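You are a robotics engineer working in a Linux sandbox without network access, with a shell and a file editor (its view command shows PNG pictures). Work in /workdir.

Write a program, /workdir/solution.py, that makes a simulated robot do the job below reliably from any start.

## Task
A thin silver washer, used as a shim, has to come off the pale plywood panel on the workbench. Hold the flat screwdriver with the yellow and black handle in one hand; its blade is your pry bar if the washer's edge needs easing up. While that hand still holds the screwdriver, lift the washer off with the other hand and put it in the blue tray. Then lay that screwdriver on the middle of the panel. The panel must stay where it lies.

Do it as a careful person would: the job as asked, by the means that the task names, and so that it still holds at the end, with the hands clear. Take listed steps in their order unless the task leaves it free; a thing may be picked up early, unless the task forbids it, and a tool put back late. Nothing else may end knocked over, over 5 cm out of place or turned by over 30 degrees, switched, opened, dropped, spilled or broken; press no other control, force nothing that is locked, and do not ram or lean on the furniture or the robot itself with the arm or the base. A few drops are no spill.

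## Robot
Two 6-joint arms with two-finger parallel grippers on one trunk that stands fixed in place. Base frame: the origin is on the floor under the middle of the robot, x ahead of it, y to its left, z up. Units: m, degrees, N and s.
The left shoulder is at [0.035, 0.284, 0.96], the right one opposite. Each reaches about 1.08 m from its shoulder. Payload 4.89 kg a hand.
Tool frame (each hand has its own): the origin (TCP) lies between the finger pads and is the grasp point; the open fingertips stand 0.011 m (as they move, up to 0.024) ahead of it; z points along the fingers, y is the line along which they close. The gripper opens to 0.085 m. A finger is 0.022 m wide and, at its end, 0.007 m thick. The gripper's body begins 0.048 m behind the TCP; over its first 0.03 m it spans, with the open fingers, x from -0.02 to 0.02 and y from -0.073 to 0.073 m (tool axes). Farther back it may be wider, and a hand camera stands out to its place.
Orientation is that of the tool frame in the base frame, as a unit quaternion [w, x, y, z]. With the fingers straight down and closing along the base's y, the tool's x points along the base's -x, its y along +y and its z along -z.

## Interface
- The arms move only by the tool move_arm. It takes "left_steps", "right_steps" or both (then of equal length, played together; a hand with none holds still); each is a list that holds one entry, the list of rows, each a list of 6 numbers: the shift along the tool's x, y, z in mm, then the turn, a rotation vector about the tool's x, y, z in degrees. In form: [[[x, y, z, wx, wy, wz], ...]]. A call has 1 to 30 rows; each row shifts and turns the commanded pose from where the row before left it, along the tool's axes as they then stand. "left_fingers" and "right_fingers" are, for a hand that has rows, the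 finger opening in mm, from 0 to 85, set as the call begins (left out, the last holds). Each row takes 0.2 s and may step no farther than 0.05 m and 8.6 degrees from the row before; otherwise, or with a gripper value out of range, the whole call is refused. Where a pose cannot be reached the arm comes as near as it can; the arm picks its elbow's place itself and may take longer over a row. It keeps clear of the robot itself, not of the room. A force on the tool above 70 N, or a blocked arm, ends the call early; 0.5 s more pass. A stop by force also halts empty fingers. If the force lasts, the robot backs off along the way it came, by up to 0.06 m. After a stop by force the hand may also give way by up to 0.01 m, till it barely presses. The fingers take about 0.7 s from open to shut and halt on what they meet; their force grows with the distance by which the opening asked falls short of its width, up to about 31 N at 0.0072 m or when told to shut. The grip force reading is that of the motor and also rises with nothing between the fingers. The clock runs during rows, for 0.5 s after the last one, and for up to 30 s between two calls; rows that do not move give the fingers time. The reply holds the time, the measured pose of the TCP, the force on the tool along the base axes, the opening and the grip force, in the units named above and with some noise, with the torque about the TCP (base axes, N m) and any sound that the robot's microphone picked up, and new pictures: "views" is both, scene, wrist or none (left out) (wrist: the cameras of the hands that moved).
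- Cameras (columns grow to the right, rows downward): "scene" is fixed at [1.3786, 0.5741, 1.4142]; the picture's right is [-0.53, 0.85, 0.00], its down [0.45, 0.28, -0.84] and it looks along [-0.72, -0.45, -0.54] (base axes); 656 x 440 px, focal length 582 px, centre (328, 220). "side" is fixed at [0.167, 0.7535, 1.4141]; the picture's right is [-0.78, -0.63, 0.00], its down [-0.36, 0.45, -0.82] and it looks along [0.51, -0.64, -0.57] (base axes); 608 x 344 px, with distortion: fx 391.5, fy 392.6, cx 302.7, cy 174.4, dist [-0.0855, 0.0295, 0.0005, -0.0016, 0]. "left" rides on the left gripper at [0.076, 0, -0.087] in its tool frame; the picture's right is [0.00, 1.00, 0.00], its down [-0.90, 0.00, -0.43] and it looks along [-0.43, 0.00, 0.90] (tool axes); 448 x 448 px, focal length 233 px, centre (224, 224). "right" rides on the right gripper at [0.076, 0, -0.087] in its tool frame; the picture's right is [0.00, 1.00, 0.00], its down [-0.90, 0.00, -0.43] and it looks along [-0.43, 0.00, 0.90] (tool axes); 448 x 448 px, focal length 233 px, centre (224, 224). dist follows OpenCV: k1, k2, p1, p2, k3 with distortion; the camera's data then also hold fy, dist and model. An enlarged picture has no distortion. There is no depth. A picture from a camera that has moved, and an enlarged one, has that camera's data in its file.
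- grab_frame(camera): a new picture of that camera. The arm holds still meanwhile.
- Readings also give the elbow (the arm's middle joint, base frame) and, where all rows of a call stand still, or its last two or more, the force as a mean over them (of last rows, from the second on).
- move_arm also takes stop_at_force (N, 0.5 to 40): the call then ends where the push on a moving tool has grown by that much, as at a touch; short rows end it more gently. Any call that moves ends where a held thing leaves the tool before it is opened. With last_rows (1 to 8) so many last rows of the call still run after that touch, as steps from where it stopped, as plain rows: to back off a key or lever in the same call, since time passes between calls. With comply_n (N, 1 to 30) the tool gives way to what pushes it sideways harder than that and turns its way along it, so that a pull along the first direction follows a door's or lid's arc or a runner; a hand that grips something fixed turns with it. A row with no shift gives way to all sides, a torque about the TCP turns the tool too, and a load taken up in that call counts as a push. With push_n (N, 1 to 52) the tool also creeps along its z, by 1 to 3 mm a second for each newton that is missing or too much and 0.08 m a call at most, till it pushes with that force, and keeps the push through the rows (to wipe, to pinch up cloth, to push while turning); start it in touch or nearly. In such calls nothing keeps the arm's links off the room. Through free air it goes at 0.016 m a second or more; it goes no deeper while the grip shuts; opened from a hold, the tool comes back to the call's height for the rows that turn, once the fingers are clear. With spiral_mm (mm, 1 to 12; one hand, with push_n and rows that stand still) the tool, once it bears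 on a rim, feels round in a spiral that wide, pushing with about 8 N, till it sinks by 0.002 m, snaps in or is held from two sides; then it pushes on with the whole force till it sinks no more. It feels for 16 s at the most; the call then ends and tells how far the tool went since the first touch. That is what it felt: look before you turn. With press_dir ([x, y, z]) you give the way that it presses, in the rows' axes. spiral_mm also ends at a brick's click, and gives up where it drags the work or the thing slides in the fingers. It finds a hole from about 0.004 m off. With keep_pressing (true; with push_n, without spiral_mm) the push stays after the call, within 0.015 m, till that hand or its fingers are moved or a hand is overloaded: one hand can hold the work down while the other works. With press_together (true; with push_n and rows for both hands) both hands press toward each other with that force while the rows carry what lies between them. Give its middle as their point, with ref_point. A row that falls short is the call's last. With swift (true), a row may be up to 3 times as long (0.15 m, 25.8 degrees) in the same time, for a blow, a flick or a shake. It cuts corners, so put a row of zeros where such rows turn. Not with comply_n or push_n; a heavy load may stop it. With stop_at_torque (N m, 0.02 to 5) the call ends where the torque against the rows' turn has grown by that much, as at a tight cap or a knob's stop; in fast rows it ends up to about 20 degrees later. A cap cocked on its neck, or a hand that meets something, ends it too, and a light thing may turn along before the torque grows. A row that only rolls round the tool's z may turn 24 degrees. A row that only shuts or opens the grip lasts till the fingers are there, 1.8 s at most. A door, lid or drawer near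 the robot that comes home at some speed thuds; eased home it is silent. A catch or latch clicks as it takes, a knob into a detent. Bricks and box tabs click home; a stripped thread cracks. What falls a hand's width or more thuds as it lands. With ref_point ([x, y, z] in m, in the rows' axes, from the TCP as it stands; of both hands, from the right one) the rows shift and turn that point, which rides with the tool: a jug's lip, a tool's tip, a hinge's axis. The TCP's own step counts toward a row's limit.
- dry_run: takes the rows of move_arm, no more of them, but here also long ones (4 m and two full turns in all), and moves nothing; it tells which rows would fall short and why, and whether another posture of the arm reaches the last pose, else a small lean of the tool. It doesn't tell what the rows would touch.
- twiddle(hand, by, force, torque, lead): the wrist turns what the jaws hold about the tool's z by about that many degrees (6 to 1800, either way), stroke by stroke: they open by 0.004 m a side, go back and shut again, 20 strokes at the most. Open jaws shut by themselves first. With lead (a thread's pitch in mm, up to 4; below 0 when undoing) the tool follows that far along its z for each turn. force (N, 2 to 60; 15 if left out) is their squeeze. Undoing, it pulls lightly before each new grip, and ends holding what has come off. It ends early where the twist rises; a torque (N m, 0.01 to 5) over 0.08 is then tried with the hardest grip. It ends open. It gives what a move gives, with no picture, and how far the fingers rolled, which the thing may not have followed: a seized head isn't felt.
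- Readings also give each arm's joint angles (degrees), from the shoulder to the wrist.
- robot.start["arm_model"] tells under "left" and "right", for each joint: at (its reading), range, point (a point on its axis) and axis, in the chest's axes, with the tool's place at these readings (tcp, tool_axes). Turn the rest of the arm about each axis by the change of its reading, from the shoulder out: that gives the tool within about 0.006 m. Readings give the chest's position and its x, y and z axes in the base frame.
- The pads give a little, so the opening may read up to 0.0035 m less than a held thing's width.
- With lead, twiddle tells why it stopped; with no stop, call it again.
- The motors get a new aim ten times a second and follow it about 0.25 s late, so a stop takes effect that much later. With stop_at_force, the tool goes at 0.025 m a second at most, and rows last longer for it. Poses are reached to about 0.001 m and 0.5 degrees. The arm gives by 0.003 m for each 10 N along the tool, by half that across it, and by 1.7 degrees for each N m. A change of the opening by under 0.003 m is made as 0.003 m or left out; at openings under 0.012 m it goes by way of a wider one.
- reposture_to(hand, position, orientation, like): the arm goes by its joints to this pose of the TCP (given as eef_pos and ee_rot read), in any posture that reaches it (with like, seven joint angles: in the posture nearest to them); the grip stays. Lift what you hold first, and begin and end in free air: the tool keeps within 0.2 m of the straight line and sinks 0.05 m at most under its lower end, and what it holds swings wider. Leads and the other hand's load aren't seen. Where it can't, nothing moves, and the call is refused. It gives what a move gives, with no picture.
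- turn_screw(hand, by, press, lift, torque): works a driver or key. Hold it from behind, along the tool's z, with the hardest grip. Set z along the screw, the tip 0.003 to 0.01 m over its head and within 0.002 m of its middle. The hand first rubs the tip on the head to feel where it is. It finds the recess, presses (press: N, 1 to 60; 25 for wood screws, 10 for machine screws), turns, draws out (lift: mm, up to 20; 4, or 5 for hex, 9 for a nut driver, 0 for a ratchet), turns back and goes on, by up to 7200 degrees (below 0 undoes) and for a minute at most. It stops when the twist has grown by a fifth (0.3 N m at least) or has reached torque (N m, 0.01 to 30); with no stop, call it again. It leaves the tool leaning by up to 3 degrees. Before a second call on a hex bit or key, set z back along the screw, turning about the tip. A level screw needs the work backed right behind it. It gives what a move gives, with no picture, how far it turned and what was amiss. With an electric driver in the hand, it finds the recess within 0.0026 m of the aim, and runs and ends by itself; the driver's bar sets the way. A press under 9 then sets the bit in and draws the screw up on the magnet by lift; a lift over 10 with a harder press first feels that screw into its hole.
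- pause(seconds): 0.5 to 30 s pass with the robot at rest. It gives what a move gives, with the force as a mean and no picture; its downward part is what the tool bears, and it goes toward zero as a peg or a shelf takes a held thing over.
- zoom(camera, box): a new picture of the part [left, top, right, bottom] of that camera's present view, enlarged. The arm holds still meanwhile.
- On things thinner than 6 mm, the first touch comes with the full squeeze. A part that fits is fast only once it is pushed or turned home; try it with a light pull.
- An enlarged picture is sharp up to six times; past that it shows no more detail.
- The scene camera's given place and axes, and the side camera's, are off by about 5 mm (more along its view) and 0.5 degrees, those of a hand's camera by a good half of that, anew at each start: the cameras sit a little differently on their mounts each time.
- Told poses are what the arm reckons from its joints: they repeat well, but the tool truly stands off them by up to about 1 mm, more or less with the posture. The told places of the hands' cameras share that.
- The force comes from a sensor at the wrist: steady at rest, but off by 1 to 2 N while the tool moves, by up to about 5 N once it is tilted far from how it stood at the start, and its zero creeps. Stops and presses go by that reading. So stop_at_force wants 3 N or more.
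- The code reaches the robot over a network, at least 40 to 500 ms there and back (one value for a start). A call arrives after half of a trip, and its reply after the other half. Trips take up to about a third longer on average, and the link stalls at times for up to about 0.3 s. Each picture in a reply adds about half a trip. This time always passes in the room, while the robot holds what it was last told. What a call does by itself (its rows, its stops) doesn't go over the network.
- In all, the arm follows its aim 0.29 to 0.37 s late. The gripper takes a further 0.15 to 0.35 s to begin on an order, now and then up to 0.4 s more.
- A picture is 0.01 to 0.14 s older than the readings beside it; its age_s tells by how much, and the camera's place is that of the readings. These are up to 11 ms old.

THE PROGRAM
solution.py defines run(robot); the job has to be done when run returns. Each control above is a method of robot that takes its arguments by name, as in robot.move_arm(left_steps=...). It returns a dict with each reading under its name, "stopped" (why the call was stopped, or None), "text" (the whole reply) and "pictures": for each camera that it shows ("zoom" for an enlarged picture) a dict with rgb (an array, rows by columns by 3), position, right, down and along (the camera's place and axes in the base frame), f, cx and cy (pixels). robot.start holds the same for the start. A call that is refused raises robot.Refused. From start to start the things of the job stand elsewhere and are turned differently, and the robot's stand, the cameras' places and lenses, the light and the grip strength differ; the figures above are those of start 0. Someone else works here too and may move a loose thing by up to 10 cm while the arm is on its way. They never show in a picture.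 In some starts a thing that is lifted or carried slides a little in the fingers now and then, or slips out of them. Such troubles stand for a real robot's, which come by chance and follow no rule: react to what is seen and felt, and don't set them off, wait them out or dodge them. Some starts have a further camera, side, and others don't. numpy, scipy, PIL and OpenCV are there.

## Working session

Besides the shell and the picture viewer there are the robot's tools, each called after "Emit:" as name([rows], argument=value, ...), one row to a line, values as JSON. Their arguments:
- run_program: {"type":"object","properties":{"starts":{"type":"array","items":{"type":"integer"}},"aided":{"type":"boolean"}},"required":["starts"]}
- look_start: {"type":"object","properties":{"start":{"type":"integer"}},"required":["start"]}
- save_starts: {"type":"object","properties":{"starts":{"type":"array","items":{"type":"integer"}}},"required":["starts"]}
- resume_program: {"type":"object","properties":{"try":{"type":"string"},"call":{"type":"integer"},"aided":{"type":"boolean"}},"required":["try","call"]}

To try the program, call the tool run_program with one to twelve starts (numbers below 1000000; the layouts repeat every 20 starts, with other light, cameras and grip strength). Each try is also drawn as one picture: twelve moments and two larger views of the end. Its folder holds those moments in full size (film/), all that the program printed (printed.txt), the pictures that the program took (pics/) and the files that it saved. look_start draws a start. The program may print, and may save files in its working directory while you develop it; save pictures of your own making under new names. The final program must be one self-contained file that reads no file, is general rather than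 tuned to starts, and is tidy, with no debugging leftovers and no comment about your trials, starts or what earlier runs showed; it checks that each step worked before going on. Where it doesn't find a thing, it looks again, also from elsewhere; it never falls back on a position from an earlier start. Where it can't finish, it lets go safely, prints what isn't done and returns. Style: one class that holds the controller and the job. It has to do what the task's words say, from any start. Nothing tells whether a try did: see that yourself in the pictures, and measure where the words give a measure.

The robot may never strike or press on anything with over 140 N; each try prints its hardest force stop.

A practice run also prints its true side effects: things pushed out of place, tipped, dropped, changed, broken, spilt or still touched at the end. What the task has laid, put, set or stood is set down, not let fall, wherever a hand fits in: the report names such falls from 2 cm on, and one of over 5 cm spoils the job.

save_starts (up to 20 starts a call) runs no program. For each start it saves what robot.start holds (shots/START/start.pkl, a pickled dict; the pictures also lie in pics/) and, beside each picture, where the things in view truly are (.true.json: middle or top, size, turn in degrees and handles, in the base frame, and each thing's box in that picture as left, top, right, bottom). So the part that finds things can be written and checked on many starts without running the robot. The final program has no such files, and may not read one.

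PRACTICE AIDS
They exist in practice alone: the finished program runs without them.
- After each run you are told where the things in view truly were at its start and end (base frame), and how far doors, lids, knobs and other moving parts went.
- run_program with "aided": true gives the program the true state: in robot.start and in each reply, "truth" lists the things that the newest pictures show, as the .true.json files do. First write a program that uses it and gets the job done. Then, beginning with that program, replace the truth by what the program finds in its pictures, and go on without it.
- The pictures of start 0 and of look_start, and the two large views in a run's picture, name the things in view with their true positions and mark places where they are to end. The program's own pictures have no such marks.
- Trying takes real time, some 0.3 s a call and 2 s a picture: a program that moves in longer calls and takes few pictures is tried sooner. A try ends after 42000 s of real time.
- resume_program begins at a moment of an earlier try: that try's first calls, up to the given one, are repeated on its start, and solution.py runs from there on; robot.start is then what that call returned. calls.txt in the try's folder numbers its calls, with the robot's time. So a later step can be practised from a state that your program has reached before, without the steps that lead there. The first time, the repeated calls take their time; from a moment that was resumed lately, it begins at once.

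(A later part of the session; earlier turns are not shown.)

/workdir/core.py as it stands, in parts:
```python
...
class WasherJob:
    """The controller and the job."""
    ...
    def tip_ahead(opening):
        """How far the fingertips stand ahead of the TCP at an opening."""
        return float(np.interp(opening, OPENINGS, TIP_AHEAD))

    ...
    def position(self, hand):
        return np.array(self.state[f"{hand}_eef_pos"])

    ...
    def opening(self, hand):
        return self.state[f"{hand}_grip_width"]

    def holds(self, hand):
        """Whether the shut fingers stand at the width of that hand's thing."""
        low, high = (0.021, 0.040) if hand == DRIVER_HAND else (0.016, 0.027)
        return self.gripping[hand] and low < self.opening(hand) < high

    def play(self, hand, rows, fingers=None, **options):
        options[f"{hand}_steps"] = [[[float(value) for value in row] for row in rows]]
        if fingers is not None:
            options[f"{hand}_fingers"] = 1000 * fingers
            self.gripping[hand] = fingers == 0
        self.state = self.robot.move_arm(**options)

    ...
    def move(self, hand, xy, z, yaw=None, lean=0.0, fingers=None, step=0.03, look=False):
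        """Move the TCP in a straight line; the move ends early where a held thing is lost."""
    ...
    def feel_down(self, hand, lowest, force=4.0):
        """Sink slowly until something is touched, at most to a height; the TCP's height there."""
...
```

```bash
cd /workdir && for s in 4 1; do grep open= runs/004_start$s/printed.txt | sort | cut -c1-220; echo; done
```

```text
open=0.031 back=-1.5 close=0 push=None d=(0.0,0.0) touch z=0.7845 F=0.3 | z=0.7844 F=4.0 | closed z=0.7850 F=4.6 w=0.0232 g=31.5 -> OK w=0.0232 below tcp 0.0235 tilt 0 moved [0. 0. 0.]
open=0.031 back=-1.5 close=0 push=None d=(0.0,0.0) touch z=0.7846 F=0.0 | z=0.7845 F=3.5 | closed z=0.7851 F=5.5 w=0.0232 g=33.7 -> OK w=0.0232 below tcp 0.0223 tilt 0 moved [-1. -1.  0.]
open=0.031 back=-1.5 close=0 push=None d=(0.0,0.0) touch z=0.7846 F=0.7 | z=0.7845 F=4.5 | closed z=0.7849 F=4.5 w=0.0232 g=34.6 -> OK w=0.0232 below tcp 0.0224 tilt 0 moved [0. 0. 0.]
open=0.031 back=-1.5 close=0.021 push=None d=(0.0,0.0) touch z=0.7844 F=0.8 | z=0.7844 F=2.7 | closed z=0.7850 F=4.6 w=0.0232 g=19.5 -> OK w=0.0232 below tcp 0.0229 tilt 0 moved [ 0. -1.  0.]
open=0.031 back=-1.5 close=0.021 push=None d=(0.0,0.0) touch z=0.7846 F=1.9 | z=0.7845 F=4.2 | closed z=0.7851 F=4.5 w=0.0232 g=19.0 -> OK w=0.0232 below tcp 0.0230 tilt 0 moved [ 0. -1.  0.]
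open=0.031 back=-1.5 close=0.021 push=None d=(0.0,0.0) touch z=0.7846 F=2.5 | z=0.7845 F=4.2 | closed z=0.7851 F=4.8 w=0.0232 g=19.2 -> OK w=0.0232 below tcp 0.0231 tilt 0 moved [0. 0. 0.]
open=0.031 back=0 close=0 push=None d=(0.0,0.0) touch z=0.7845 F=0.3 | z=0.7845 F=0.3 | closed z=0.7876 F=2.7 w=0.0 g=23.7 -> closeFAIL moved [  0. -13.   0.]
open=0.031 back=0 close=0 push=None d=(0.0,0.0) touch z=0.7845 F=0.5 | z=0.7845 F=0.5 | closed z=0.7853 F=5.1 w=0.0232 g=33.8 -> OK w=0.0232 below tcp 0.0229 tilt 0 moved [0. 0. 0.]
open=0.031 back=0 close=0 push=None d=(0.0,0.0) touch z=0.7846 F=0.5 | z=0.7846 F=0.5 | closed z=0.7852 F=7.1 w=0.0232 g=33.7 -> OK w=0.0232 below tcp 0.0226 tilt 0 moved [0. 0. 0.]
open=0.031 back=0 close=0.02 push=None d=(0.0,0.0) touch z=0.7844 F=0.3 | z=0.7844 F=0.3 | closed z=0.7849 F=3.1 w=0.0237 g=18.4 -> OK w=0.0237 below tcp 0.0226 tilt 0 moved [0. 0. 0.]
open=0.031 back=0 close=0.02 push=None d=(0.0,0.0) touch z=0.7845 F=0.4 | z=0.7845 F=0.4 | closed z=0.7850 F=3.1 w=0.0232 g=20.1 -> OK w=0.0232 below tcp 0.0228 tilt 0 moved [1. 0. 0.]
open=0.031 back=0 close=0.02 push=None d=(0.0,0.0) touch z=0.7845 F=0.7 | z=0.7845 F=0.7 | closed z=0.7850 F=2.9 w=0.0232 g=19.3 -> OK w=0.0232 below tcp 0.0221 tilt 0 moved [0. 0. 0.]
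open=0.031 back=0 close=0.022 push=None d=(0.0,0.0) touch z=0.7844 F=0.4 | z=0.7844 F=0.4 | closed z=0.7849 F=1.1 w=0.0232 g=4.4 -> OK w=0.0232 below tcp 0.0224 tilt 0 moved [0. 0. 0.]
open=0.031 back=0 close=0.022 push=None d=(0.0,0.0) touch z=0.7846 F=0.4 | z=0.7846 F=0.4 | closed z=0.7851 F=1.8 w=0.0232 g=4.8 -> OK w=0.0232 below tcp 0.0236 tilt 0 moved [-1.  0.  0.]
open=0.031 back=0 close=0.022 push=None d=(0.0,0.0) touch z=0.7846 F=0.7 | z=0.7846 F=0.7 | closed z=0.7850 F=3.6 w=0.0237 g=19.1 -> OK w=0.0237 below tcp 0.0225 tilt 1 moved [0. 1. 0.]
open=0.031 back=0.7 close=0 push=None d=(0.0,0.0) touch z=0.7845 F=0.2 | z=0.7845 F=0.2 | closed z=0.7874 F=4.7 w=0.0 g=23.3 -> closeFAIL moved [1. 1. 0.]
open=0.031 back=0.7 close=0 push=None d=(0.0,0.0) touch z=0.7845 F=0.5 | z=0.7845 F=0.7 | closed z=0.7875 F=5.3 w=0.0 g=23.8 -> closeFAIL moved [ 1. -5.  0.]
open=0.031 back=0.7 close=0 push=None d=(0.0,0.0) touch z=0.7847 F=1.3 | z=0.7847 F=0.5 | closed z=0.7851 F=0.1 w=0.0232 g=33.3 -> OK w=0.0232 below tcp 0.0225 tilt 0 moved [0. 0. 0.]
open=0.038 back=0 close=0 push=8 d=(0.0,0.0) touch z=0.7837 F=0.6 | z=0.7837 F=0.6 | closed z=0.7848 F=7.7 w=0.0232 g=34.1 -> OK w=0.0232 below tcp 0.0224 tilt 0 moved [0. 0. 0.]
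open=0.038 back=0 close=0 push=8 d=(0.0,0.0) touch z=0.7841 F=0.6 | z=0.7841 F=0.6 | closed z=0.7851 F=8.3 w=0.0232 g=34.1 -> OK w=0.0232 below tcp 0.0227 tilt 0 moved [-1. -1.  0.]
open=0.038 back=0 close=0 push=8 d=(0.0,0.0) touch z=0.7841 F=1.6 | z=0.7841 F=1.6 | closed z=0.7849 F=7.4 w=0.0232 g=34.0 -> OK w=0.0232 below tcp 0.0233 tilt 0 moved [0. 0. 0.]
open=0.038 back=0 close=0 push=None d=(0.0,0.0) touch z=0.7839 F=-0.1 | z=0.7839 F=-0.1 | closed z=0.7850 F=3.9 w=0.0232 g=33.4 -> OK w=0.0232 below tcp 0.0225 tilt 0 moved [0. 1. 0.]
open=0.038 back=0 close=0 push=None d=(0.0,0.0) touch z=0.7839 F=1.1 | z=0.7839 F=1.1 | closed z=0.7851 F=3.0 w=0.0232 g=33.6 -> OK w=0.0232 below tcp 0.0230 tilt 1 moved [-1.  0.  0.]
open=0.038 back=0 close=0 push=None d=(0.0,0.0) touch z=0.7840 F=0.7 | z=0.7840 F=0.7 | closed z=0.7853 F=4.0 w=0.0237 g=33.9 -> liftFAIL z=0.7962 moved [  0. -10.   0.]

open=0.031 back=-1.5 close=0 push=None d=(0.0,0.0) touch z=0.7840 F=0.5 | z=0.7839 F=4.0 | closed z=0.7845 F=4.5 w=0.0232 g=37.5 -> OK w=0.0232 below tcp 0.0224 tilt 1 moved [0. 0. 0.]
open=0.031 back=-1.5 close=0 push=None d=(0.0,0.0) touch z=0.7842 F=0.7 | z=0.7842 F=2.7 | closed z=0.7847 F=4.8 w=0.0232 g=38.2 -> OK w=0.0232 below tcp 0.0224 tilt 0 moved [0. 0. 0.]
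open=0.031 back=-1.5 close=0 push=None d=(0.0,0.0) touch z=0.7843 F=0.1 | z=0.7842 F=4.0 | closed z=0.7848 F=4.9 w=0.0232 g=35.8 -> OK w=0.0232 below tcp 0.0225 tilt 0 moved [0. 0. 0.]
open=0.031 back=-1.5 close=0.021 push=None d=(0.0,0.0) touch z=0.7840 F=0.1 | z=0.7840 F=1.2 | closed z=0.7845 F=5.0 w=0.0232 g=17.6 -> liftFAIL z=0.8076 moved [0. 0. 0.]
open=0.031 back=-1.5 close=0.021 push=None d=(0.0,0.0) touch z=0.7840 F=0.2 | z=0.7839 F=4.0 | closed z=0.7845 F=4.8 w=0.0232 g=18.4 -> liftFAIL z=0.8073 moved [1. 0. 0.]
open=0.031 back=-1.5 close=0.021 push=None d=(0.0,0.0) touch z=0.7840 F=4.3 | z=0.7840 F=4.9 | closed z=0.7845 F=7.0 w=0.0232 g=17.9 -> OK w=0.0232 below tcp 0.0226 tilt 0 moved [0. 0. 0.]
open=0.031 back=0 close=0 push=None d=(0.0,0.0) touch z=0.7840 F=0.7 | z=0.7840 F=0.7 | closed z=0.7848 F=0.6 w=0.0232 g=37.7 -> OK w=0.0232 below tcp 0.0224 tilt 0 moved [0. 1. 0.]
open=0.031 back=0 close=0 push=None d=(0.0,0.0) touch z=0.7841 F=3.9 | z=0.7841 F=3.9 | closed z=0.7845 F=1.5 w=0.0232 g=37.6 -> OK w=0.0232 below tcp 0.0221 tilt 0 moved [ 0. -1.  0.]
open=0.031 back=0 close=0 push=None d=(0.0,0.0) touch z=0.7842 F=0.6 | z=0.7842 F=0.6 | closed z=0.7846 F=1.7 w=0.0232 g=38.3 -> OK w=0.0232 below tcp 0.0227 tilt 0 moved [0. 0. 0.]
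open=0.031 back=0 close=0.02 push=None d=(0.0,0.0) touch z=0.7841 F=0.1 | z=0.7841 F=0.1 | closed z=0.7846 F=2.8 w=0.0232 g=18.4 -> liftFAIL z=0.8086 moved [ 0. 16.  0.]
open=0.031 back=0 close=0.02 push=None d=(0.0,0.0) touch z=0.7841 F=0.4 | z=0.7841 F=0.4 | closed z=0.7846 F=3.0 w=0.0232 g=18.8 -> OK w=0.0232 below tcp 0.0220 tilt 0 moved [0. 0. 0.]
open=0.031 back=0 close=0.02 push=None d=(0.0,0.0) touch z=0.7842 F=0.8 | z=0.7842 F=0.8 | closed z=0.7847 F=2.7 w=0.0232 g=18.1 -> liftFAIL z=0.8083 moved [ 0. -1.  0.]
open=0.031 back=0 close=0.022 push=None d=(0.0,0.0) touch z=0.7840 F=0.1 | z=0.7840 F=0.1 | closed z=0.7847 F=0.2 w=0.0232 g=5.1 -> OK w=0.0232 below tcp 0.0220 tilt 0 moved [0. 0. 0.]
open=0.031 back=0 close=0.022 push=None d=(0.0,0.0) touch z=0.7840 F=0.2 | z=0.7840 F=0.2 | closed z=0.7845 F=5.0 w=0.0232 g=4.4 -> OK w=0.0232 below tcp 0.0228 tilt 0 moved [-1.  1.  0.]
open=0.031 back=0 close=0.022 push=None d=(0.0,0.0) touch z=0.7842 F=0.7 | z=0.7842 F=0.7 | closed z=0.7847 F=2.3 w=0.0232 g=4.0 -> OK w=0.0232 below tcp 0.0229 tilt 0 moved [0. 0. 0.]
open=0.031 back=0.7 close=0 push=None d=(0.0,0.0) touch z=0.7841 F=0.6 | z=0.7841 F=0.3 | closed z=0.7848 F=0.1 w=0.0232 g=37.9 -> liftFAIL z=0.8101 moved [0. 1. 0.]
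open=0.031 back=0.7 close=0 push=None d=(0.0,0.0) touch z=0.7842 F=0.2 | z=0.7842 F=1.2 | closed z=0.7848 F=0.0 w=0.0232 g=37.6 -> OK w=0.0232 below tcp 0.0221 tilt 0 moved [1. 3. 0.]
open=0.031 back=0.7 close=0 push=None d=(0.0,0.0) touch z=0.7842 F=0.3 | z=0.7842 F=0.6 | closed z=0.7846 F=0.6 w=0.0232 g=38.0 -> OK w=0.0232 below tcp 0.0229 tilt 0 moved [0. 0. 0.]
open=0.038 back=0 close=0 push=8 d=(0.0,0.0) touch z=0.7834 F=0.3 | z=0.7834 F=0.3 | closed z=0.7846 F=7.8 w=0.0232 g=37.5 -> liftFAIL z=0.8058 moved [0. 7. 0.]
open=0.038 back=0 close=0 push=8 d=(0.0,0.0) touch z=0.7835 F=0.4 | z=0.7835 F=0.4 | closed z=0.7845 F=7.5 w=0.0232 g=37.7 -> OK w=0.0232 below tcp 0.0227 tilt 0 moved [0. 0. 0.]
open=0.038 back=0 close=0 push=8 d=(0.0,0.0) touch z=0.7836 F=0.3 | z=0.7836 F=0.3 | closed z=0.7845 F=7.6 w=0.0232 g=37.7 -> OK w=0.0232 below tcp 0.0226 tilt 0 moved [0. 0. 0.]
open=0.038 back=0 close=0 push=None d=(0.0,0.0) touch z=0.7834 F=1.1 | z=0.7834 F=1.1 | closed z=0.7847 F=2.8 w=0.0232 g=38.1 -> OK w=0.0232 below tcp 0.0225 tilt 0 moved [0. 0. 0.]
open=0.038 back=0 close=0 push=None d=(0.0,0.0) touch z=0.7835 F=1.6 | z=0.7835 F=1.6 | closed z=0.7847 F=3.4 w=0.0232 g=37.4 -> OK w=0.0232 below tcp 0.0226 tilt 0 moved [0. 0. 0.]
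open=0.038 back=0 close=0 push=None d=(0.0,0.0) touch z=0.7837 F=0.7 | z=0.7837 F=0.7 | closed z=0.7847 F=4.2 w=0.0232 g=37.6 -> OK w=0.0232 below tcp 0.0222 tilt 0 moved [-1.  0.  0.]
```

```bash
cd /workdir && cat > exp2.py <<'EOF'

def truth_of(st, name):
    for t in st.get("truth") or []:
        if t["name"] == name:
            return t

def trial(j, W, P, opening, back, closes, push=None, dx=0.0, dy=0.0):
    h = "right"
    xy = W[:2] + (dx, dy)
    j.move(h, xy, 0.761 + j.tip_ahead(opening) + 0.010, 0.0, fingers=opening)
    z0 = j.feel_down(h, 0.77)
    if back:
        j.play(h, [[0, 0, -back, 0, 0, 0], [0] * 6])
    kw = {"push_n": push} if push else {}
    s = ""
    for close in closes:
        j.play(h, [np.zeros(6)] * 6, close, **kw)
        s += f" closed z={j.position(h)[2]:.4f} F={j.state['right_ft_force'][2]} w={j.opening(h)} g={j.state['right_gripper_force']}"
    j.gripping[h] = True
    res = "closeFAIL"
    if j.holds(h):
        sg = -np.sign(W[1] - P[1])
        res = None
        for name, rows in (("lift", [[0, 0, -5, 0, 0, 0]] * 5), ("out", [[0, sg * 15, 0, 0, 0, 0]] * 12), ("back", [[0, -sg * 15, 0, 0, 0, 0]] * 12)):
            j.play(h, rows)
            if j.state["stopped"] or j.opening(h) < 0.0226:
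                res = f"{name}FAIL z={j.position(h)[2]:.4f} w={j.opening(h)} g={j.state['right_gripper_force']} {(j.state['stopped'] or '')[:70]}"
                break
        if res is None:
            res = f"OK w={j.opening(h)} g={j.state['right_gripper_force']}"
            j.feel_down(h, 0.77)
    j.play(h, [np.zeros(6)] * 4, 0.04)
    j.play(h, [[0, 0, -20, 0, 0, 0]] * 2, views="wrist")
    t = truth_of(j.state, "washer")
    if t is None:
        t = truth_of(j.robot.grab_frame(camera="scene"), "washer")
    W2 = np.array(t["centre"])
    print(f"open={opening} back={back} close={closes} push={push} d=({dx},{dy}) touch z={z0:.4f} |{s} -> {res} moved {((W2 - W) * 1000).round(1)}")
    return W2

def run(robot):
    j = WasherJob(robot)
    t = truth_of(robot.start, "washer")
    W = np.array(t["centre"]); P = np.array(truth_of(robot.start, "plywood back blank")["centre"])
    j.move("right", W[:2], 0.86, 0.0)
    for rep in range(4):
        for args in PLAN:
            W = trial(j, W, P, *args)
PLAN = [(0.033, -1.5, (0.022,)), (0.033, -1.5, (0.020,)), (0.033, -1.5, (0,)), (0.033, -1.5, (0.021, 0)), (0.033, 0, (0.021,), 6)]
EOF
cat core.py exp2.py > solution.py
```

```text
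(no output)
```

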